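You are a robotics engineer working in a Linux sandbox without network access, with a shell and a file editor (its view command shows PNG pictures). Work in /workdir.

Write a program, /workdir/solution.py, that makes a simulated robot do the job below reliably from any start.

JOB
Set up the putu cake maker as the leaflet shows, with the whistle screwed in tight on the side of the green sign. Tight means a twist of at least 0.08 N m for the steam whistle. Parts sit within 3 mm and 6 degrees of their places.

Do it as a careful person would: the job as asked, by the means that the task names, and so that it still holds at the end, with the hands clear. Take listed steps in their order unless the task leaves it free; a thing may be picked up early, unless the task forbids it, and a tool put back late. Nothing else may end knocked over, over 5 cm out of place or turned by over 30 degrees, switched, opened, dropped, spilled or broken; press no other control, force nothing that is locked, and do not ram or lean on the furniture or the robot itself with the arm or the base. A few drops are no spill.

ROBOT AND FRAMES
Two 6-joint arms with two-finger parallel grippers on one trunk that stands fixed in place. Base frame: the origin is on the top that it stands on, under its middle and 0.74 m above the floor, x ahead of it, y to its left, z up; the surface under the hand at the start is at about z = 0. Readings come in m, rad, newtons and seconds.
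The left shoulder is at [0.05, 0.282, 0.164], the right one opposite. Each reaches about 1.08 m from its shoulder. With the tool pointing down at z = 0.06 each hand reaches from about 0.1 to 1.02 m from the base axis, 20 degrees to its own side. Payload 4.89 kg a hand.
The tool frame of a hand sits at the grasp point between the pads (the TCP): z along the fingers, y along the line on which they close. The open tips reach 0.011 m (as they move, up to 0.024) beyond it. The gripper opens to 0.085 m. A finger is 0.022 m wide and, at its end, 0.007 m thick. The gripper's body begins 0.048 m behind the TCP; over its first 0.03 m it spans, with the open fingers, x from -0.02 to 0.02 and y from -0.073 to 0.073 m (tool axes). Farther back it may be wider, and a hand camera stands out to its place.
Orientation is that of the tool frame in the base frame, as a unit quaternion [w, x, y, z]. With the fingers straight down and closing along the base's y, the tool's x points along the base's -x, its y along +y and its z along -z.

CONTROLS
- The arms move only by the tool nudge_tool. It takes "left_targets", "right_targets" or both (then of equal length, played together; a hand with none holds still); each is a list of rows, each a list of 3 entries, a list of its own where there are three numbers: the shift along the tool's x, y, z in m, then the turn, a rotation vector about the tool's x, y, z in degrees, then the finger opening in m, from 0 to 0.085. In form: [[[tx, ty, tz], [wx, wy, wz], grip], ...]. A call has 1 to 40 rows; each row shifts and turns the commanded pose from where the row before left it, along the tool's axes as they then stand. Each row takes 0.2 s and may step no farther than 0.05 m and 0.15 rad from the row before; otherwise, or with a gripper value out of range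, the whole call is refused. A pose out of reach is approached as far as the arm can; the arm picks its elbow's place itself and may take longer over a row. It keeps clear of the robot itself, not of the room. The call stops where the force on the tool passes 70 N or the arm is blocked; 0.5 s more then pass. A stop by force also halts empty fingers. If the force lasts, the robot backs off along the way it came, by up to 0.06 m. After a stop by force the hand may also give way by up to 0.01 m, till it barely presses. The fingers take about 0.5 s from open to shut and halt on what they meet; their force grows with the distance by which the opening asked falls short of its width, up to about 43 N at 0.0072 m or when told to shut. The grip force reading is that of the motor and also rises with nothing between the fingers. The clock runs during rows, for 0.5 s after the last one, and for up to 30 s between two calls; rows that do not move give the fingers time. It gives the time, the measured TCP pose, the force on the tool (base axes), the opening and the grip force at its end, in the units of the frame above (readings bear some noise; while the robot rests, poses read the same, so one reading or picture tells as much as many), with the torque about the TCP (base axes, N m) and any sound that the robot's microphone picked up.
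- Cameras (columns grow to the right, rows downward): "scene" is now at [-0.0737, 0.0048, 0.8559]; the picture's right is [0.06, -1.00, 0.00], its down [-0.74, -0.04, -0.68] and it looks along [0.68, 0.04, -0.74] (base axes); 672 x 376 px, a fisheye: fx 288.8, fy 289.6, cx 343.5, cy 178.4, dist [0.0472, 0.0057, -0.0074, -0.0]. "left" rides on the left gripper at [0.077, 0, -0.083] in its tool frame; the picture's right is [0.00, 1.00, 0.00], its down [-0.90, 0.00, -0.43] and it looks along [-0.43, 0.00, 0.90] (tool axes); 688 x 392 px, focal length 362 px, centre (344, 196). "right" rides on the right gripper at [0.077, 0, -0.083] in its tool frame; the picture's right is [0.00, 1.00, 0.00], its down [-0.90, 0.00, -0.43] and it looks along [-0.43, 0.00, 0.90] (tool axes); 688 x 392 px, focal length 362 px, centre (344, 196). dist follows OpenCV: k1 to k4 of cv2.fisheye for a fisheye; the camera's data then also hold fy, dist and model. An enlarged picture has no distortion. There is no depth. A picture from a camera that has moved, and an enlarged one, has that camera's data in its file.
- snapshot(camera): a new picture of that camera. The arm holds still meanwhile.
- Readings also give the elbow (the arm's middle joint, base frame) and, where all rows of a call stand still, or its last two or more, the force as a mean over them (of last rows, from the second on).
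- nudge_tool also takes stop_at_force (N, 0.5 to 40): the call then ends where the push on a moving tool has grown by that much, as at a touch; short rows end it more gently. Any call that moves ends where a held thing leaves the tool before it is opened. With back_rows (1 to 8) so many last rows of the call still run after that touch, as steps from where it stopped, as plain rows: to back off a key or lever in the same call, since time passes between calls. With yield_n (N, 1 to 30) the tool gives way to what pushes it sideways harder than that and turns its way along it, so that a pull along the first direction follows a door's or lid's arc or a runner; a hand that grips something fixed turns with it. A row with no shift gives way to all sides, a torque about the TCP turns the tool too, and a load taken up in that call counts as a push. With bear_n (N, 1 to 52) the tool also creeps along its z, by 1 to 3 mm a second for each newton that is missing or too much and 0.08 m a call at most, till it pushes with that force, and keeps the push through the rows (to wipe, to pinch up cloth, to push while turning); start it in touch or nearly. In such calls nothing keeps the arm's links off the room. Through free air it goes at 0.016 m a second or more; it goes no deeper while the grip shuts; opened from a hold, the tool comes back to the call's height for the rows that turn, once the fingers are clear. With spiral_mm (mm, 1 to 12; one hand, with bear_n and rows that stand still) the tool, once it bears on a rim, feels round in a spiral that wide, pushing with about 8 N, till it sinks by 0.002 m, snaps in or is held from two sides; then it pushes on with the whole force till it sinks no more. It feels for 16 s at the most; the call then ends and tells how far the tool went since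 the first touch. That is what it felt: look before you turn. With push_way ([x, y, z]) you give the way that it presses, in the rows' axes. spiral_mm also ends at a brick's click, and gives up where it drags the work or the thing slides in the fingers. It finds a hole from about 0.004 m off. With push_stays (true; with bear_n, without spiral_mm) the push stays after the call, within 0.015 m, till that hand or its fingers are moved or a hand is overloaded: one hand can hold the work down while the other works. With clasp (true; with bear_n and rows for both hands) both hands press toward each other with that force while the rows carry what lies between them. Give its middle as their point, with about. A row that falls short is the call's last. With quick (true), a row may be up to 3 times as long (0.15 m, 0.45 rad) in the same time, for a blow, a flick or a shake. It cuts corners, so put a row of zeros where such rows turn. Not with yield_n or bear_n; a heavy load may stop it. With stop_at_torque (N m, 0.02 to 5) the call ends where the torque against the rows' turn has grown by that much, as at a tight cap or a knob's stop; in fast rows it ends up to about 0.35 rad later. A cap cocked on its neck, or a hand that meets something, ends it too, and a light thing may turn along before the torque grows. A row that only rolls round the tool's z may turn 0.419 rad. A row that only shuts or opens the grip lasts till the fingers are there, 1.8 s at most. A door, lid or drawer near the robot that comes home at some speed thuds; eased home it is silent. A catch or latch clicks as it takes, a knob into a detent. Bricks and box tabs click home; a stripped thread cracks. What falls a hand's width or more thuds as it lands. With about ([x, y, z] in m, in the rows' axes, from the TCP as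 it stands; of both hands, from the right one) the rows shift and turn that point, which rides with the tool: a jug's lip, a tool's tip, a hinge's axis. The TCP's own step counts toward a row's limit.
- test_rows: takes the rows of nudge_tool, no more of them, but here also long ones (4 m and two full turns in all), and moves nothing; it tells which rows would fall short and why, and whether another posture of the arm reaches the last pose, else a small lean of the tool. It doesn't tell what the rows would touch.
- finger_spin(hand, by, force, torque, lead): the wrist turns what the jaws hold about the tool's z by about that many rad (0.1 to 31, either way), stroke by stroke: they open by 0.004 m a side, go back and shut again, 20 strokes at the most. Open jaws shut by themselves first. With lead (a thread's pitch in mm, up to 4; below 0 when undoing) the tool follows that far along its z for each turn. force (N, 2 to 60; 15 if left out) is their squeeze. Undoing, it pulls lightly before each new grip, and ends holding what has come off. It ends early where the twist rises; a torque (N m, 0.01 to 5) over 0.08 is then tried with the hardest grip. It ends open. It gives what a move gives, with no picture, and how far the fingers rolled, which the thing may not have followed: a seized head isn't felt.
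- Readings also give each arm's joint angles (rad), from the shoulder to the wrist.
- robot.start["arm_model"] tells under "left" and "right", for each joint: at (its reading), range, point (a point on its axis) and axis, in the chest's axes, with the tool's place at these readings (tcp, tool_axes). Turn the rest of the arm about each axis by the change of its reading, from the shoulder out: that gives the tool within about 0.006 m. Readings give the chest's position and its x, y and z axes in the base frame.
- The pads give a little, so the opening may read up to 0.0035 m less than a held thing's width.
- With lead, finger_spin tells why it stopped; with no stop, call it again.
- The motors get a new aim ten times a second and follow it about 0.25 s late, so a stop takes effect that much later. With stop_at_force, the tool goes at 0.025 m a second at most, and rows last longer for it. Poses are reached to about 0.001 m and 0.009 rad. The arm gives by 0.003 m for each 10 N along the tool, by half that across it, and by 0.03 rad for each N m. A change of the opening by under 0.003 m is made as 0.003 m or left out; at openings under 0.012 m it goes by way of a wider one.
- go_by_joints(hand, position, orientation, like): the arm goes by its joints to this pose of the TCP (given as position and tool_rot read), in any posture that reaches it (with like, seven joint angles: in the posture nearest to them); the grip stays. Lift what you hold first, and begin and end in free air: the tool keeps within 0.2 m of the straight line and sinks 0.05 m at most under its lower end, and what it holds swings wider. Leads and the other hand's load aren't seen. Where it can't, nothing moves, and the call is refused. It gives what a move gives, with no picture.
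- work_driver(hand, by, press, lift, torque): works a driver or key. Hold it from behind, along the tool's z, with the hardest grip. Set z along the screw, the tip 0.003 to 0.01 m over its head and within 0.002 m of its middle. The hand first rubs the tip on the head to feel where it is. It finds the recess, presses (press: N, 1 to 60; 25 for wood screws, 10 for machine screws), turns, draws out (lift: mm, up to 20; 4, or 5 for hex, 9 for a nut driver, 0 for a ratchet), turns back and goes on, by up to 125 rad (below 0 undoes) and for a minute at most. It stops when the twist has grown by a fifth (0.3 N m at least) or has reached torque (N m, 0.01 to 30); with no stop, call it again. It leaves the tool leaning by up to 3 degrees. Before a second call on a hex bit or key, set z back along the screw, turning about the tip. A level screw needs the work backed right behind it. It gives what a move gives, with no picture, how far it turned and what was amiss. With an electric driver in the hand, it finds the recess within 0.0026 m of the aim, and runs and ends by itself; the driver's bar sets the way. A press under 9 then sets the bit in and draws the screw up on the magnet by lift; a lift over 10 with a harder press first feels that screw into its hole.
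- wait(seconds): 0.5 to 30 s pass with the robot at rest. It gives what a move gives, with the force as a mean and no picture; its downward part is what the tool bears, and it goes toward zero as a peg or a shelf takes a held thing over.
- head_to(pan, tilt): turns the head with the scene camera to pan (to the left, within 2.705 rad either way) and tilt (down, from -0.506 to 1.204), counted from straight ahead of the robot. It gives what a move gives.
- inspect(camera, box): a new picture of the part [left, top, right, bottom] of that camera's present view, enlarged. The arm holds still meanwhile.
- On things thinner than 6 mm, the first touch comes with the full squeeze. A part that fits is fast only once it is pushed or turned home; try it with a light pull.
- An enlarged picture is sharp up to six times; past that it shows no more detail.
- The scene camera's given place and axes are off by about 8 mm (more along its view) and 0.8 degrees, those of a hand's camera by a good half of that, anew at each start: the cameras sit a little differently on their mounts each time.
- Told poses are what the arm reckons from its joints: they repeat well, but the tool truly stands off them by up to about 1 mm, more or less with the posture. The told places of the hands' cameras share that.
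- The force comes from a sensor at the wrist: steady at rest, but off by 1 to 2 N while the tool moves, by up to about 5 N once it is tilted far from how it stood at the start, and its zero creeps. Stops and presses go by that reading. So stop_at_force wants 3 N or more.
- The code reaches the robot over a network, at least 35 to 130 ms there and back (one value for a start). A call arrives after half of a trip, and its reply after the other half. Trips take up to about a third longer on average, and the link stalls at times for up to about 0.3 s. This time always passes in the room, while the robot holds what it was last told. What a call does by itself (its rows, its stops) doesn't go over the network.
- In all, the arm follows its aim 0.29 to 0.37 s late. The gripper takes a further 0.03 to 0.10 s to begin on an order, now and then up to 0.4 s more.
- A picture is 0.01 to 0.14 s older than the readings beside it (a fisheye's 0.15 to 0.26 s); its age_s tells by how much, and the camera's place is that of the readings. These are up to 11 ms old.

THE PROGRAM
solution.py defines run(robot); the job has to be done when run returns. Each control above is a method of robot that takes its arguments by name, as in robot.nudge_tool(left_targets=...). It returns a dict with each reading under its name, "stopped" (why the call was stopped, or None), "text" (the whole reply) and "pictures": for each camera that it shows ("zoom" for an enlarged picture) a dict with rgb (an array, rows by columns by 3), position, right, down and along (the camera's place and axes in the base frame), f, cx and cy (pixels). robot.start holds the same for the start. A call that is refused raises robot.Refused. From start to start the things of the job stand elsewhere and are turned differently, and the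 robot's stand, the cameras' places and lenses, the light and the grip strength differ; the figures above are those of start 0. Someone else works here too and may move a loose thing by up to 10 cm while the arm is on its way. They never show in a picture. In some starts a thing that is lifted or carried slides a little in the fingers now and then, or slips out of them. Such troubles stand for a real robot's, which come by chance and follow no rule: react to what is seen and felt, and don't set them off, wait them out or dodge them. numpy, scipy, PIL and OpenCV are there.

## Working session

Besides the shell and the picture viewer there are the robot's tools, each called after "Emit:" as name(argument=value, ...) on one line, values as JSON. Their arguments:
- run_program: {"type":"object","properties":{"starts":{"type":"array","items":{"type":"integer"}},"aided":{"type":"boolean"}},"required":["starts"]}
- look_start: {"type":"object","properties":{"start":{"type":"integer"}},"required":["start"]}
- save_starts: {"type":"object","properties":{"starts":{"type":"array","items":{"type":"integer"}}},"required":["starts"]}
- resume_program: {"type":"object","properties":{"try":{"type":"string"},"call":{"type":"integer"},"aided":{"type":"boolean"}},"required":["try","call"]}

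Start 0 reads:
t: 0.0
left_position: [0.5008, 0.2535, 0.3429]
left_tool_rot: [0.0, -0.001, 1.0, 0.0]
left_ft_force: [0.0, 0.0, 0.0]
left_ft_torque: [0.0, 0.0, 0.0]
left_grip_width: 0.0851
left_grip_force: 0.1
left_joint angles: [0.073, -0.094, 0.0, 1.672, 1.578, 1.571, 0.075]
left_elbow: [0.019, 0.4158, 0.5869]
right_position: [0.5315, -0.1811, 0.2814]
right_tool_rot: [0.0, -0.001, 1.0, 0.0]
right_ft_force: [0.0, 0.0, 0.0]
right_ft_torque: [0.0, 0.0, 0.0]
right_grip_width: 0.0851
right_grip_force: 0.1
right_joint angles: [0.213, 0.058, 0.0, 1.679, 1.737, 1.571, 0.211]
right_elbow: [0.083, -0.408, 0.5879]
chest position: [-0.0, 0.0001, 0.1637]
chest axes: [[1.0, 0.0, 0.0], [0.0, 1.0, 0.0], [0.0, 0.0, 1.0]]
head pan, tilt: [0.056, 0.827]
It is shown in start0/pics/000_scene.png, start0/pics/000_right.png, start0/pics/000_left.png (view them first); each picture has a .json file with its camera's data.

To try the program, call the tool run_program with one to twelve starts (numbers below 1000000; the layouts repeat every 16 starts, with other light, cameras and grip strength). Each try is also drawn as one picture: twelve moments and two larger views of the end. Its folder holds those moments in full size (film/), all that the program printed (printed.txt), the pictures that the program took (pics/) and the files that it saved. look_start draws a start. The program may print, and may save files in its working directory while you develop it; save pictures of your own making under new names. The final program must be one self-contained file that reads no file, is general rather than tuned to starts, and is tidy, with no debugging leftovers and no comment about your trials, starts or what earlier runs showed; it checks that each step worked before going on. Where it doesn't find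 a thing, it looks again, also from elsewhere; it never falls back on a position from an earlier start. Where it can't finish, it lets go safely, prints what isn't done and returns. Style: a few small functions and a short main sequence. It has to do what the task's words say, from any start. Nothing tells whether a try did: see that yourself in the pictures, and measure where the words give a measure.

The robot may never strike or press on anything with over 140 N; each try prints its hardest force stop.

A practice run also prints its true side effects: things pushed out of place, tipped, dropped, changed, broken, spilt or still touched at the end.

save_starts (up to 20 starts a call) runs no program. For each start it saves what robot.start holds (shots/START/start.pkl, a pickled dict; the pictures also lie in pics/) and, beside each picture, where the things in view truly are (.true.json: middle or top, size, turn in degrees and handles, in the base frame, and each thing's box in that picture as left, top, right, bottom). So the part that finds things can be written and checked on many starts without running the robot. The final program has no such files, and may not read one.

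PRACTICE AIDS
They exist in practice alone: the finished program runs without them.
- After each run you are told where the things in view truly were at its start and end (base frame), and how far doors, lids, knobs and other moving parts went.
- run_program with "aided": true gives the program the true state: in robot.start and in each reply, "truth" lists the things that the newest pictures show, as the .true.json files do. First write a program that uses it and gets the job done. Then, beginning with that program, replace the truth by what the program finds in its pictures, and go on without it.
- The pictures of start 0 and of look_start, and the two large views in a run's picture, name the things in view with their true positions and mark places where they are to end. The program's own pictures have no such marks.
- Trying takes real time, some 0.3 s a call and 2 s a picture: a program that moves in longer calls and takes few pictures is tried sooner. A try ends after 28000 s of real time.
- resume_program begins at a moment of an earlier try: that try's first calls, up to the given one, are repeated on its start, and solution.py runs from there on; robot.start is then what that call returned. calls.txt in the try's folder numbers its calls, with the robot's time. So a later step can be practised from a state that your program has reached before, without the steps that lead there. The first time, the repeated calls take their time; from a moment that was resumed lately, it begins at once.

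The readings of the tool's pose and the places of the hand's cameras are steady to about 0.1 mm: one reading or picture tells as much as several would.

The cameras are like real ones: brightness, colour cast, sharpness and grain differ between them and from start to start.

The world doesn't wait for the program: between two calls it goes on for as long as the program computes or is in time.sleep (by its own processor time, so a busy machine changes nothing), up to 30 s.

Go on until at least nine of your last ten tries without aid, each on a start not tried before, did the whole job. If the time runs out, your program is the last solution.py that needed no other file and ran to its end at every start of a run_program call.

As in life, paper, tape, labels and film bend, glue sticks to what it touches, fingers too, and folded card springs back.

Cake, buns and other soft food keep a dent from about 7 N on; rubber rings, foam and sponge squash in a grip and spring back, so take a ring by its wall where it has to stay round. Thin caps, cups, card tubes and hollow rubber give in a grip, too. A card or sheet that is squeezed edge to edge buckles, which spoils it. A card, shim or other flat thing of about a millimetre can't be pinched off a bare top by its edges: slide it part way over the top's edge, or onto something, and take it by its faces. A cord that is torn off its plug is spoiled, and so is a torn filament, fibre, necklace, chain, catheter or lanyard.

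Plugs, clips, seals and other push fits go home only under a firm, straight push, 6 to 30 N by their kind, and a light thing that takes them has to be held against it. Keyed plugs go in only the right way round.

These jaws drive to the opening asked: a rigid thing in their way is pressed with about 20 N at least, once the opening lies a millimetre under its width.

```bash
cd /workdir; ls -laR . | head -50; for f in start0/pics/*.json; do echo $f; cat $f; echo; done; nproc; free -g; python3 -c "import cv2, scipy, numpy; print(cv2.__version__, scipy.__version__, numpy.__version__)"
```

```text
.:
total 16
drwxr-xr-x  4 agent agent 4096 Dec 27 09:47 .
drwxr-xr-x 22 root  root  4096 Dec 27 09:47 ..
drwxr-xr-x  2 agent agent 4096 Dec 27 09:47 pics
drwxr-xr-x  3 agent agent 4096 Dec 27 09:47 start0

./pics:
total 8
drwxr-xr-x 2 agent agent 4096 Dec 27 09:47 .
drwxr-xr-x 4 agent agent 4096 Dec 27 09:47 ..

./start0:
total 12
drwxr-xr-x 3 agent agent 4096 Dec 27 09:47 .
drwxr-xr-x 4 agent agent 4096 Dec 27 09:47 ..
drwxr-xr-x 2 agent agent 4096 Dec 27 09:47 pics

./start0/pics:
total 1180
drwxr-xr-x 2 agent agent   4096 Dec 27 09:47 .
drwxr-xr-x 3 agent agent   4096 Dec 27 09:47 ..
-rw-r--r-- 1 agent agent    195 Jan  1  1970 000_left.json
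-rw-r--r-- 1 agent agent 386744 Jan  1  1970 000_left.png
-rw-r--r-- 1 agent agent    196 Jan  1  1970 000_right.json
-rw-r--r-- 1 agent agent 401357 Jan  1  1970 000_right.png
-rw-r--r-- 1 agent agent    272 Jan  1  1970 000_scene.json
-rw-r--r-- 1 agent agent 396436 Jan  1  1970 000_scene.png
start0/pics/000_left.json
{"position": [0.4233, 0.2538, 0.4261], "right": [-0.0021, 1.0, 0.0009], "down": [0.9021, 0.0015, 0.4315], "along": [0.4315, 0.0017, -0.9021], "f": 362.0, "cx": 344.0, "cy": 196.0, "age_s": 0.041}
start0/pics/000_right.json
{"position": [0.4549, -0.1811, 0.3646], "right": [-0.0016, 1.0, 0.0009], "down": [0.9024, 0.0011, 0.4309], "along": [0.4309, 0.0015, -0.9024], "f": 362.0, "cx": 344.0, "cy": 196.0, "age_s": 0.054}
start0/pics/000_scene.json
{"position": [-0.0737, 0.0048, 0.8559], "right": [0.056, -0.9984, 0.0], "down": [-0.7351, -0.0412, -0.6767], "along": [0.6757, 0.0379, -0.7362], "f": 288.8, "cx": 343.5, "cy": 178.4, "fy": 289.6, "dist": [0.0472, 0.0057, -0.0074, -0.0], "model": "fisheye", "age_s": 0.195}
2
               total        used        free      shared  buff/cache   available
Mem:               3           0           3           0           0           3
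Swap:              0           0           0
4.12.0 1.16.1 2.3.5
```

View /workdir/start0/pics/000_scene.png

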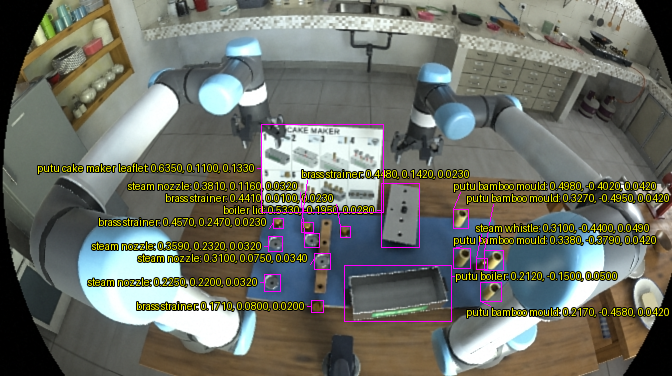

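View /workdir/start0/pics/000_right.png

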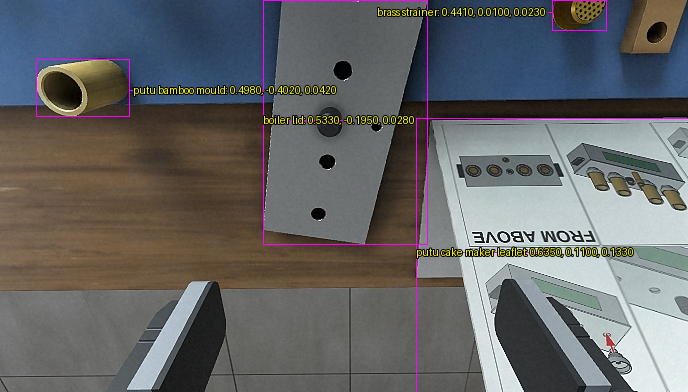

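View /workdir/start0/pics/000_left.png

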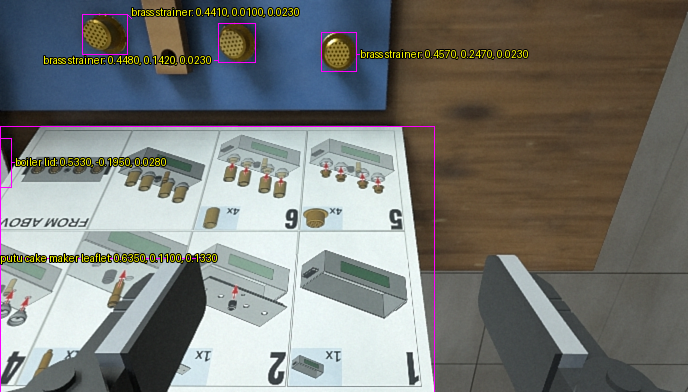

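Emit:
save_starts(starts=[0,1,2,3,4,5,6,7,8,9,10,11,12,13,14,15])

```text
shots/0: start.pkl, pics/000_scene.true.json, pics/000_right.true.json, pics/000_left.true.json
shots/1: start.pkl, pics/000_scene.true.json, pics/000_right.true.json, pics/000_left.true.json
shots/2: start.pkl, pics/000_scene.true.json, pics/000_right.true.json, pics/000_left.true.json
shots/3: start.pkl, pics/000_scene.true.json, pics/000_right.true.json, pics/000_left.true.json
shots/4: start.pkl, pics/000_scene.true.json, pics/000_right.true.json, pics/000_left.true.json
shots/5: start.pkl, pics/000_scene.true.json, pics/000_right.true.json, pics/000_left.true.json
shots/6: start.pkl, pics/000_scene.true.json, pics/000_right.true.json, pics/000_left.true.json
shots/7: start.pkl, pics/000_scene.true.json, pics/000_right.true.json, pics/000_left.true.json
shots/8: start.pkl, pics/000_scene.true.json, pics/000_right.true.json, pics/000_left.true.json
shots/9: start.pkl, pics/000_scene.true.json, pics/000_right.true.json, pics/000_left.true.json
shots/10: start.pkl, pics/000_scene.true.json, pics/000_right.true.json, pics/000_left.true.json
shots/11: start.pkl, pics/000_scene.true.json, pics/000_right.true.json, pics/000_left.true.json
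shots/12: start.pkl, pics/000_scene.true.json, pics/000_right.true.json, pics/000_left.true.json
shots/13: start.pkl, pics/000_scene.true.json, pics/000_right.true.json, pics/000_left.true.json
shots/14: start.pkl, pics/000_scene.true.json, pics/000_right.true.json, pics/000_left.true.json
shots/15: start.pkl, pics/000_scene.true.json, pics/000_right.true.json, pics/000_left.true.json
```

```bash
cd /workdir; cat > solution.py <<'EOF'
import numpy as np
def run(robot):
    print(robot.start.keys())
    print(robot.start['text'])
    print(robot.start['arm_model'])
    for box in ([255,115,390,220],[258,120,325,170],[320,120,387,170],[258,165,325,215],[320,165,387,215],[340,250,460,330],[250,205,360,320],[440,195,520,310],[370,175,430,255]):
        r = robot.inspect(camera='scene', box=box)
        print(r['text'])
        print({k:(v if k!='rgb' else v.shape) for k,v in r['pictures']['zoom'].items()})
    r = robot.inspect(camera='left', box=[0,120,440,392])
    r = robot.inspect(camera='right', box=[420,110,688,392])
EOF
```

```text
(no output)
```

Emit:
run_program(starts=[0], aided=true)

```text
start 0: the program ran to its end; ended at 1 s after 11 calls; force stops 0; side effects: none; picture: runs/002_start0/film.png
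truly, at the start (base frame, m): putu boiler middle [0.212, -0.15, 0.05], turned -81.0 degrees; boiler lid middle [0.533, -0.195, 0.028], turned 169.0 degrees; steam nozzle middle [0.225, 0.22, 0.032], turned 123.0 degrees; brass strainer middle [0.171, 0.08, 0.02], turned 179.0 degrees; putu bamboo mould middle [0.217, -0.458, 0.042], turned 60.0 degrees; steam nozzle middle [0.31, 0.075, 0.034], turned -90.0 degrees; brass strainer middle [0.441, 0.01, 0.023], turned 136.0 degrees; putu bamboo mould middle [0.338, -0.379, 0.042], turned 151.0 degrees; steam nozzle middle [0.381, 0.116, 0.032], turned -113.0 degrees; brass strainer middle [0.448, 0.142, 0.023], turned -84.0 degrees; putu bamboo mould middle [0.327, -0.495, 0.042], turned 39.0 degrees; steam nozzle middle [0.359, 0.232, 0.032], turned -22.0 degrees; brass strainer middle [0.457, 0.247, 0.023], turned -89.0 degrees; putu bamboo mould middle [0.498, -0.402, 0.042], turned -146.0 degrees; steam whistle middle [0.31, -0.44, 0.049], turned -90.0 degrees; putu cake maker leaflet middle [0.635, 0.11, 0.133], turned -90.0 degrees
truly, at the end (base frame, m): putu boiler middle [0.212, -0.15, 0.05], turned -81.0 degrees; boiler lid middle [0.533, -0.195, 0.028], turned 169.0 degrees; steam nozzle middle [0.225, 0.22, 0.032], turned 123.0 degrees; brass strainer middle [0.171, 0.08, 0.02], turned 179.0 degrees; putu bamboo mould middle [0.217, -0.458, 0.042], turned 60.0 degrees; steam nozzle middle [0.31, 0.075, 0.034], turned -90.0 degrees; brass strainer middle [0.441, 0.01, 0.023], turned 136.0 degrees; putu bamboo mould middle [0.338, -0.379, 0.042], turned 151.0 degrees; steam nozzle middle [0.381, 0.116, 0.032], turned -113.0 degrees; brass strainer middle [0.448, 0.142, 0.023], turned -84.0 degrees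; putu bamboo mould middle [0.327, -0.495, 0.042], turned 39.0 degrees; steam nozzle middle [0.359, 0.232, 0.032], turned -22.0 degrees; brass strainer middle [0.457, 0.247, 0.023], turned -89.0 degrees; putu bamboo mould middle [0.498, -0.402, 0.042], turned -146.0 degrees; steam whistle middle [0.31, -0.44, 0.049], turned -90.0 degrees; putu cake maker leaflet middle [0.635, 0.11, 0.133], turned -90.0 degrees
'cy': 391.4, 'age_s': 0.188, 'rgb': (672, 672, 3)}
8.68 times; it has an f, cx and cy of its own
{'position': array([-0.0737,  0.0048,  0.8559]), 'right': array([ 0.056 , -0.9984,  0.    ]), 'down': array([-0.7351, -0.0412, -0.6767]), 'along': array([ 0.6757,  0.0379, -0.7362]), 'f': 2506.8, 'cx': 801.8, 'cy': 634.9, 'age_s': 0.168, 'rgb': (672, 672, 3)}
8.68 times; it has an f, cx and cy of its own
{'position': array([-0.0737,  0.0048,  0.8559]), 'right': array([ 0.056 , -0.9984,  0.    ]), 'down': array([-0.7351, -0.0412, -0.6767]), 'along': array([ 0.6757,  0.0379, -0.7362]), 'f': 2506.8, 'cx': 247.4, 'cy': 629.8, 'age_s': 0.181, 'rgb': (672, 672, 3)}
8.68 times; it has an f, cx and cy of its own
{'position': array([-0.0737,  0.0048,  0.8559]), 'right': array([ 0.056 , -0.9984,  0.    ]), 'down': array([-0.7351, -0.0412, -0.6767]), 'along': array([ 0.6757,  0.0379, -0.7362]), 'f': 2506.8, 'cx': 799.0, 'cy': 231.7, 'age_s': 0.184, 'rgb': (672, 672, 3)}
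8.68 times; it has an f, cx and cy of its own
{'position': array([-0.0737,  0.0048,  0.8559]), 'right': array([ 0.056 , -0.9984,  0.    ]), 'down': array([-0.7351, -0.0412, -0.6767]), 'along': array([ 0.6757,  0.0379, -0.7362]), 'f': 2506.8, 'cx': 247.4, 'cy': 233.9, 'age_s': 0.187, 'rgb': (672, 672, 3)}
4.90 times; it has an f, cx and cy of its own
{'position': array([-0.0737,  0.0048,  0.8559]), 'right': array([ 0.056 , -0.9984,  0.    ]), 'down': array([-0.7351, -0.0412, -0.6767]), 'along': array([ 0.6757,  0.0379, -0.7362]), 'f': 1415.0, 'cx': 18.2, 'cy': -266.0, 'age_s': 0.167, 'rgb': (672, 672, 3)}
5.16 times; it has an f, cx and cy of its own
{'position': array([-0.0737,  0.0048,  0.8559]), 'right': array([ 0.056 , -0.9984,  0.    ]), 'down': array([-0.7351, -0.0412, -0.6767]), 'along': array([ 0.6757,  0.0379, -0.7362]), 'f': 1490.7, 'cx': 558.0, 'cy': -137.3, 'age_s': 0.17, 'rgb': (672, 672, 3)}
4.77 times; it has an f, cx and cy of its own
{'position': array([-0.0737,  0.0048,  0.8559]), 'right': array([ 0.056 , -0.9984,  0.    ]), 'down': array([-0.7351, -0.0412, -0.6767]), 'along': array([ 0.6757,  0.0379, -0.7362]), 'f': 1378.6, 'cx': -409.2, 'cy': -82.0, 'age_s': 0.183, 'rgb': (672, 672, 3)}
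8.05 times; it has an f, cx and cy of its own
{'position': array([-0.0737,  0.0048,  0.8559]), 'right': array([ 0.056 , -0.9984,  0.    ]), 'down': array([-0.7351, -0.0412, -0.6767]), 'along': array([ 0.6757,  0.0379, -0.7362]), 'f': 2324.8, 'cx': -136.2, 'cy': 27.9, 'age_s': 0.196, 'rgb': (672, 672, 3)}
```

```bash
cd /workdir; ls -R runs/002_start0; head -c 5000 runs/002_start0/printed.txt; cat shots/0/pics/000_scene.true.json; ls -R shots/0
```

```text
runs/002_start0:
calls.txt
film
film.png
pics
printed.txt
solution.py

runs/002_start0/film:
00_0s.png
01_0s.png
02_0s.png
03_0s.png
04_0s.png
05_0s.png
06_1s.png
07_1s.png
08_1s.png
09_1s.png
10_1s.png
11_1s.png

runs/002_start0/pics:
000_left.json
000_left.png
000_right.json
000_right.png
000_scene.json
000_scene.png
001_zoom.json
001_zoom.png
002_zoom.json
002_zoom.png
003_zoom.json
003_zoom.png
004_zoom.json
004_zoom.png
005_zoom.json
005_zoom.png
006_zoom.json
006_zoom.png
007_zoom.json
007_zoom.png
008_zoom.json
008_zoom.png
009_zoom.json
009_zoom.png
010_zoom.json
010_zoom.png
011_zoom.json
011_zoom.png
dict_keys(['stopped', 'text', 't', 'left_position', 'left_tool_rot', 'left_ft_force', 'left_ft_torque', 'left_grip_width', 'left_grip_force', 'left_joint angles', 'left_elbow', 'right_position', 'right_tool_rot', 'right_ft_force', 'right_ft_torque', 'right_grip_width', 'right_grip_force', 'right_joint angles', 'right_elbow', 'chest position', 'chest axes', 'head pan, tilt', 'truth', 'pictures', 'arm_model'])
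t: 0.0
left_position: [0.5008, 0.2535, 0.3429]
left_tool_rot: [0.0, -0.001, 1.0, 0.0]
left_ft_force: [0.0, 0.0, 0.0]
left_ft_torque: [0.0, 0.0, 0.0]
left_grip_width: 0.0851
left_grip_force: 0.1
left_joint angles: [0.073, -0.094, 0.0, 1.672, 1.578, 1.571, 0.075]
left_elbow: [0.019, 0.4158, 0.5869]
right_position: [0.5315, -0.1811, 0.2814]
right_tool_rot: [0.0, -0.001, 1.0, 0.0]
right_ft_force: [0.0, 0.0, 0.0]
right_ft_torque: [0.0, 0.0, 0.0]
right_grip_width: 0.0851
right_grip_force: 0.1
right_joint angles: [0.213, 0.058, 0.0, 1.679, 1.737, 1.571, 0.211]
right_elbow: [0.083, -0.408, 0.5879]
chest position: [-0.0, 0.0001, 0.1637]
chest axes: [[1.0, 0.0, 0.0], [0.0, 1.0, 0.0], [0.0, 0.0, 1.0]]
head pan, tilt: [0.056, 0.827]
{'left': {'at': [0.0733, -0.09495, 0.0, 1.67168, 1.57708, 1.57149, 0.0754], 'range': [[-2.96706, 2.96706], [-1.65806, 1.95477], [0.0, 0.0], [0.03491, 2.86234], [-1.15192, 4.76475], [-2.96706, 2.96706], [-3.05433, 3.05433]], 'point': [[0.06, 0.42, 0.0], [0.0499, 0.2824, 0.0], [0.0499, 0.2824, 0.0], [0.0193, 0.416, 0.4231], [0.4102, 0.3873, 0.4208], [0.4009, 0.2606, 0.4208], [0.5007, 0.2533, 0.3209]], 'axis': [[0.0, 0.0, -1.0], [0.0732, 0.9973, 0.0], [0.0, 0.0, 0.0], [0.0732, 0.9973, 0.0], [-0.0732, -0.9973, 0.0], [0.9973, -0.0732, 0.0005], [-0.0006, -0.0006, 1.0]], 'slides': [False, False, False, False, False, False, False], 'tcp': [0.5008, 0.2534, 0.1788], 'tool_axes': [[-1.0, -0.0022, -0.0006], [-0.0022, 1.0, 0.0006], [0.0006, 0.0006, -1.0]]}, 'right': {'at': [0.21223, 0.05829, 0.0, 1.67866, 1.73695, 1.5701, 0.21066], 'range': [[-2.96706, 2.96706], [-1.65806, 1.95477], [0.0, 0.0], [0.03491, 2.86234], [-1.15192, 4.76475], [-2.96706, 2.96706], [-3.05433, 3.05433]], 'point': [[0.06, -0.42, 0.0], [0.0309, -0.2851, 0.0], [0.0309, -0.2851, 0.0], [0.0827, -0.4079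, 0.4243], [0.4606, -0.3265, 0.3595], [0.4339, -0.2024, 0.3595], [0.5317, -0.1812, 0.2595]], 'axis': [[0.0, 0.0, 1.0], [-0.2106, 0.9776, 0.0], [0.0, 0.0, 0.0], [-0.2106, 0.9776, 0.0], [0.2106, -0.9776, 0.0], [-0.9776, -0.2106, -0.0001], [0.0, 0.0007, -1.0]], 'slides': [False, False, False, False, False, False, False], 'tcp': [0.5316, -0.1811, 0.1175], 'tool_axes': [[-1.0, -0.0016, 0.0], [-0.0016, 1.0, 0.0007], [0.0, 0.0007, -1.0]]}}
4.81 times; it has an f, cx and cy of its own
{'position': array([-0.0737,  0.0048,  0.8559]), 'right': array([ 0.056 , -0.9984,  0.    ]), 'down': array([-0.7351, -0.0412, -0.6767]), 'along': array([ 0.6757,  0.0379, -0.7362]), 'f': 1388.9, 'cx': 443.5, 'cy': 391.4, 'age_s': 0.188, 'rgb': (672, 672, 3)}
8.68 times; it has an f, cx and cy of its own
{'position': array([-0.0737,  0.0048,  0.8559]), 'right': array([ 0.056 , -0.9984,  0.    ]), 'down': array([-0.7351, -0.0412, -0.6767]), 'along': array([ 0.6757,  0.0379, -0.7362]), 'f': 2506.8, 'cx': 801.8, 'cy': 634.9, 'age_s': 0.168, 'rgb': (672, 672, 3)}
8.68 times; it has an f, cx and cy of its own
{'position': array([-0.0737,  0.0048,  0.8559]), 'right': array([ 0.056 , -0.9984,  0.    ]), 'down': array([-0.7351, -0.0412, -0.6767]), 'along': array([ 0.6757,  0.0379, -0.7362]), 'f': 2506.8, 'cx': 247.4, 'cy': 629.8, 'age_s': 0.181, 'rgb': (672, 672, 3)}
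8.68 times; it has an f, cx and cy of its own
{'position': array([-0.0737,  0.0048,  0.8559]), 'right': array([ 0.056 , -0.9984,  0.    ]), 'down': array([-0.7351, -0.0412, -0.6767]), 'along': array([ 0.6757,  0.0379, -0.7362]), 'f': 2506.8, 'cx': 799.0, 'cy': 231.7, 'age_s': 0.184, 'rgb': (672, 672, 3)}
8.68 times; it has an f, cx and cy of its own
{'position': array([-0.0737,  0.0048,  0.8559]), 'right': array([ 0.056 , -0.9984,  0.    ]), 'down': array([-0.7351, -0.0412, -0.6767]), 'along': array([ 0.6757,  0.0379, -0.7362]), 'f': 2506.8, 'cx': 247.4, 'cy': 233.9, 'age_s': 0.187, 'rgb': (672, 672, 3)}
4.90 times; it has an f, cx and cy of its own
{'position': array([-0.0737,  0.0048,  0.8559]), 'right': array([ 0.056 , -0.9984,  0.    ]), 'down': array([-0.7351, -0.0412, -0.6767]), 'along': array([ 0.6757,  0.0379, -0.7362]), 'f': 1415.0, 'cx': 18.2, 'cy': -266.0, 'age_s': 0.167, 'rgb': (672, 672, 3)}
5.16 times; it has an f, cx and cy of its own
{'position': array([-0.0737,  0.0048,  0.8559]), 'right': array([ 0.056 , -0.9984,  0.    ]), 'down': array([-0.7351, -0.0412, -0.6767]), 'along': array([ 0.6757,  0.0379, -0.7362]), 'f': 1490.7, 'cx': 558.0, 'cy': -137.3, 'age_s': 0.17, 'rgb': (672, 672, 3)}
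4.77 times; it has an f, cx and cy of its own
{'position': array([-0.0737,  0.0048,  0.8559]), 'right': array([ 0.056 , -0.9984,  0.    ]), 'down': array([-0.7351, -0.0412, -0.6767]), 'along': array([ 0.67{"time_s": 0.0, "things": [{"name": "putu boiler", "centre": [0.212, -0.15, 0.05], "size": [0.306, 0.11, 0.075], "yaw": -81.0, "tilt": 0, "foot_top_z": [0.012, 0.087], "box": [344, 265, 451, 321]}, {"name": "boiler lid", "centre": [0.533, -0.195, 0.028], "size": [0.274, 0.114, 0.035], "yaw": 169.0, "tilt": 5, "foot_top_z": [-0.001, 0.058], "box": [381, 183, 419, 247]}, {"name": "steam nozzle", "centre": [0.225, 0.22, 0.032], "size": [0.045, 0.045, 0.039], "yaw": 123.0, "tilt": 0, "foot_top_z": [0.012, 0.051], "box": [264, 274, 280, 291]}, {"name": "brass strainer", "centre": [0.171, 0.08, 0.02], "size": [0.037, 0.037, 0.022], "yaw": 179.0, "tilt": 39, "foot_top_z": [0.0, 0.04], "box": [311, 300, 323, 312]}, {"name": "putu bamboo mould", "centre": [0.217, -0.458, 0.042], "size": [0.037, 0.037, 0.06], "yaw": 60.0, "tilt": 0, "foot_top_z": [0.012, 0.072], "box": [480, 282, 501, 301]}, {"name": "steam nozzle", "centre": [0.31, 0.075, 0.034], "size": [0.045, 0.045, 0.039], "yaw": -90.0, "tilt": 0, "foot_top_z": [0.014, 0.053], "box": [314, 253, 330, 269]}, {"name": "brass strainer", "centre": [0.441, 0.01, 0.023], "size": [0.037, 0.037, 0.022], "yaw": 136.0, "tilt": 0, "foot_top_z": [0.012, 0.034], "box": [340, 226, 350, 237]}, {"name": "putu bamboo mould", "centre": [0.338, -0.379, 0.042], "size": [0.037, 0.037, 0.06], "yaw": 151.0, "tilt": 0, "foot_top_z": [0.012, 0.072], "box": [453, 248, 470, 268]}, {"name": "steam nozzle", "centre": [0.381, 0.116, 0.032], "size": [0.045, 0.045, 0.039], "yaw": -113.0, "tilt": 0, "foot_top_z": [0.012, 0.051], "box": [304, 233, 319, 247]},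 {"name": "brass strainer", "centre": [0.448, 0.142, 0.023], "size": [0.037, 0.037, 0.022], "yaw": -84.0, "tilt": 0, "foot_top_z": [0.012, 0.034], "box": [301, 222, 313, 232]}, {"name": "putu bamboo mould", "centre": [0.327, -0.495, 0.042], "size": [0.037, 0.037, 0.06], "yaw": 39.0, "tilt": 0, "foot_top_z": [0.012, 0.072], "box": [484, 250, 503, 270]}, {"name": "steam nozzle", "centre": [0.359, 0.232, 0.032], "size": [0.045, 0.045, 0.039], "yaw": -22.0, "tilt": 0, "foot_top_z": [0.012, 0.051], "box": [268, 236, 282, 251]}, {"name": "brass strainer", "centre": [0.457, 0.247, 0.023], "size": [0.037, 0.037, 0.022], "yaw": -89.0, "tilt": 0, "foot_top_z": [0.012, 0.034], "box": [273, 218, 283, 228]}, {"name": "putu bamboo mould", "centre": [0.498, -0.402, 0.042], "size": [0.037, 0.037, 0.06], "yaw": -146.0, "tilt": 0, "foot_top_z": [0.012, 0.072], "box": [453, 209, 468, 228]}, {"name": "steam whistle", "centre": [0.31, -0.44, 0.049], "size": [0.019, 0.019, 0.059], "yaw": -90.0, "tilt": 0, "foot_top_z": [0.019, 0.078], "box": [476, 258, 487, 269]}, {"name": "putu cake maker leaflet", "centre": [0.635, 0.11, 0.133], "size": [0.42, 0.193, 0.265], "yaw": -90.0, "tilt": 0, "foot_top_z": [0.0, 0.265], "box": [261, 124, 383, 212]}]}shots/0:
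pics
start.pkl

shots/0/pics:
000_left.json
000_left.png
000_left.true.json
000_right.json
000_right.png
000_right.true.json
000_scene.json
000_scene.png
000_scene.true.json
```

View /workdir/runs/002_start0/film.png

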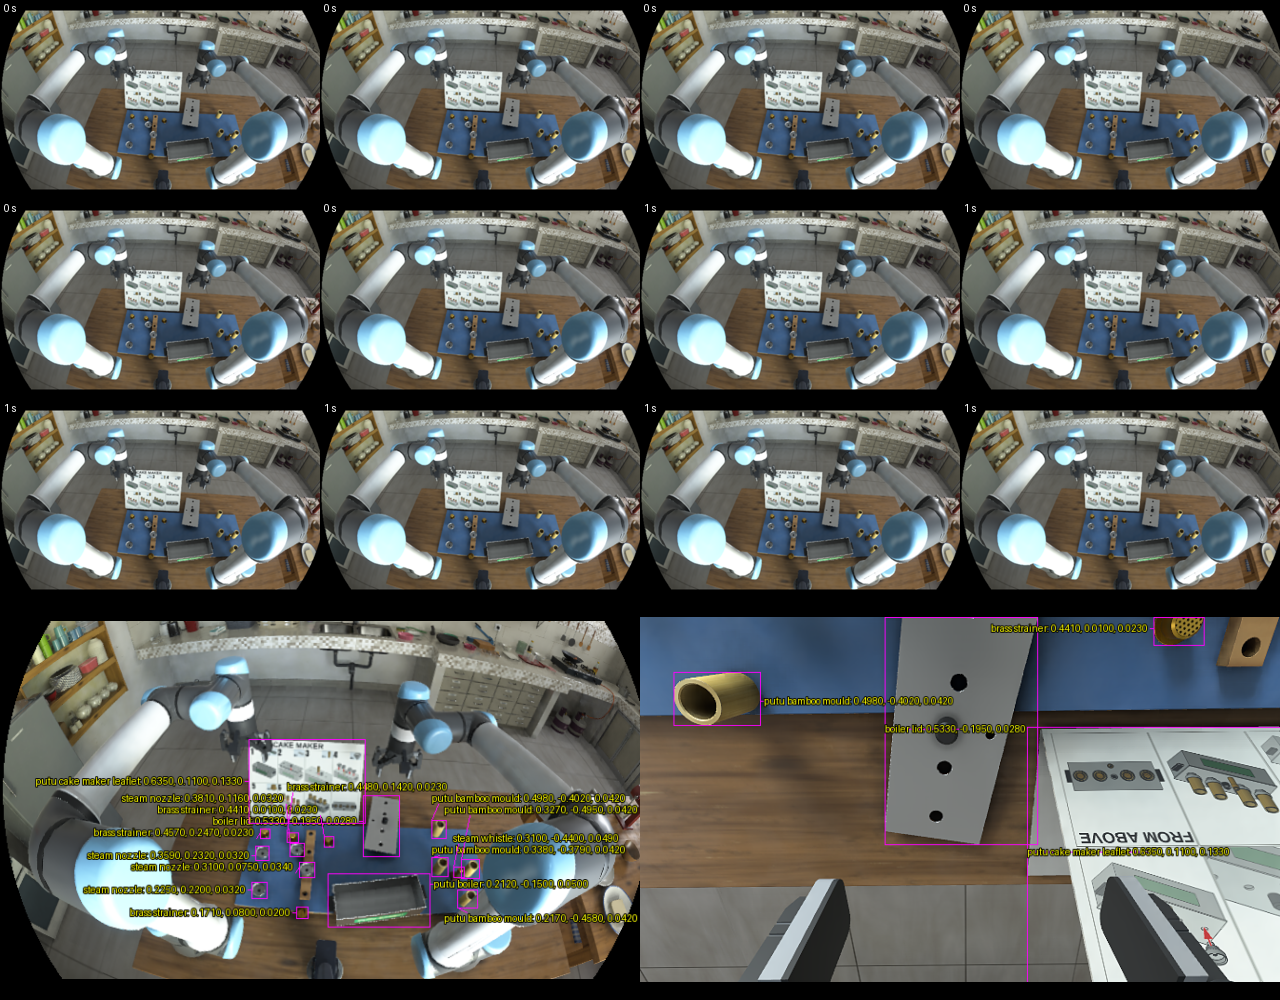

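View /workdir/runs/002_start0/pics/001_zoom.png

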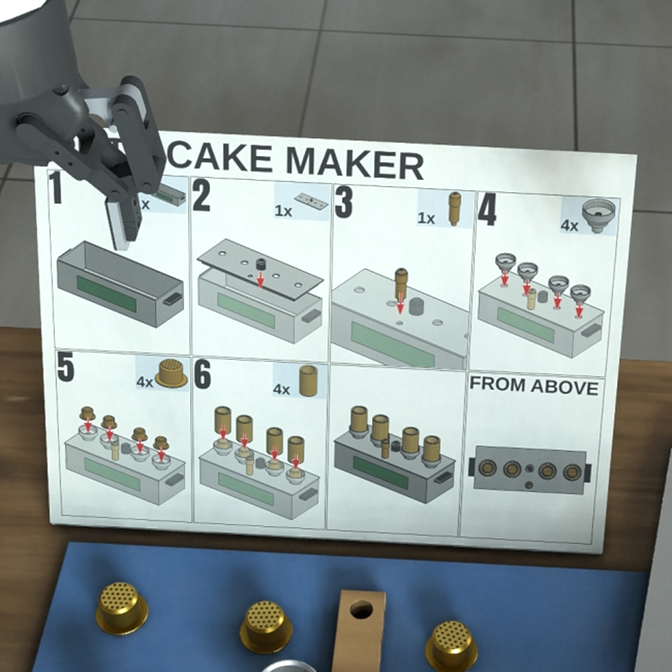

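```bash
cd /workdir; cat > mont.py <<'EOF'
import sys, cv2, numpy as np
def mont(out, files, cols, scale=1.0, rot=False):
    ims=[cv2.imread(f) if isinstance(f,str) else f for f in files]
    if rot: ims=[cv2.rotate(i,cv2.ROTATE_180) for i in ims]
    ims=[cv2.resize(i,None,fx=scale,fy=scale,interpolation=cv2.INTER_AREA if scale<1 else cv2.INTER_CUBIC) for i in ims]
    h=max(i.shape[0] for i in ims); w=max(i.shape[1] for i in ims)
    rows=(len(ims)+cols-1)//cols
    M=np.zeros((rows*h,cols*w,3),np.uint8)
    for k,i in enumerate(ims):
        M[k//cols*h:k//cols*h+i.shape[0],k%cols*w:k%cols*w+i.shape[1]]=i
        if isinstance(files[k],str):
            cv2.putText(M,'/'.join(files[k].split('/')[-3::2]),(k%cols*w+3,k//cols*h+12),0,0.4,(0,255,255),1)
    cv2.imwrite(out,M)
if __name__=='__main__':
    mont(sys.argv[1], sys.argv[4:], int(sys.argv[2]), float(sys.argv[3]))
EOF
mkdir -p v; python3 mont.py v/a.png 2 1 runs/002_start0/pics/00{6,7,8,9}_zoom.png
```

```text
(no output)
```

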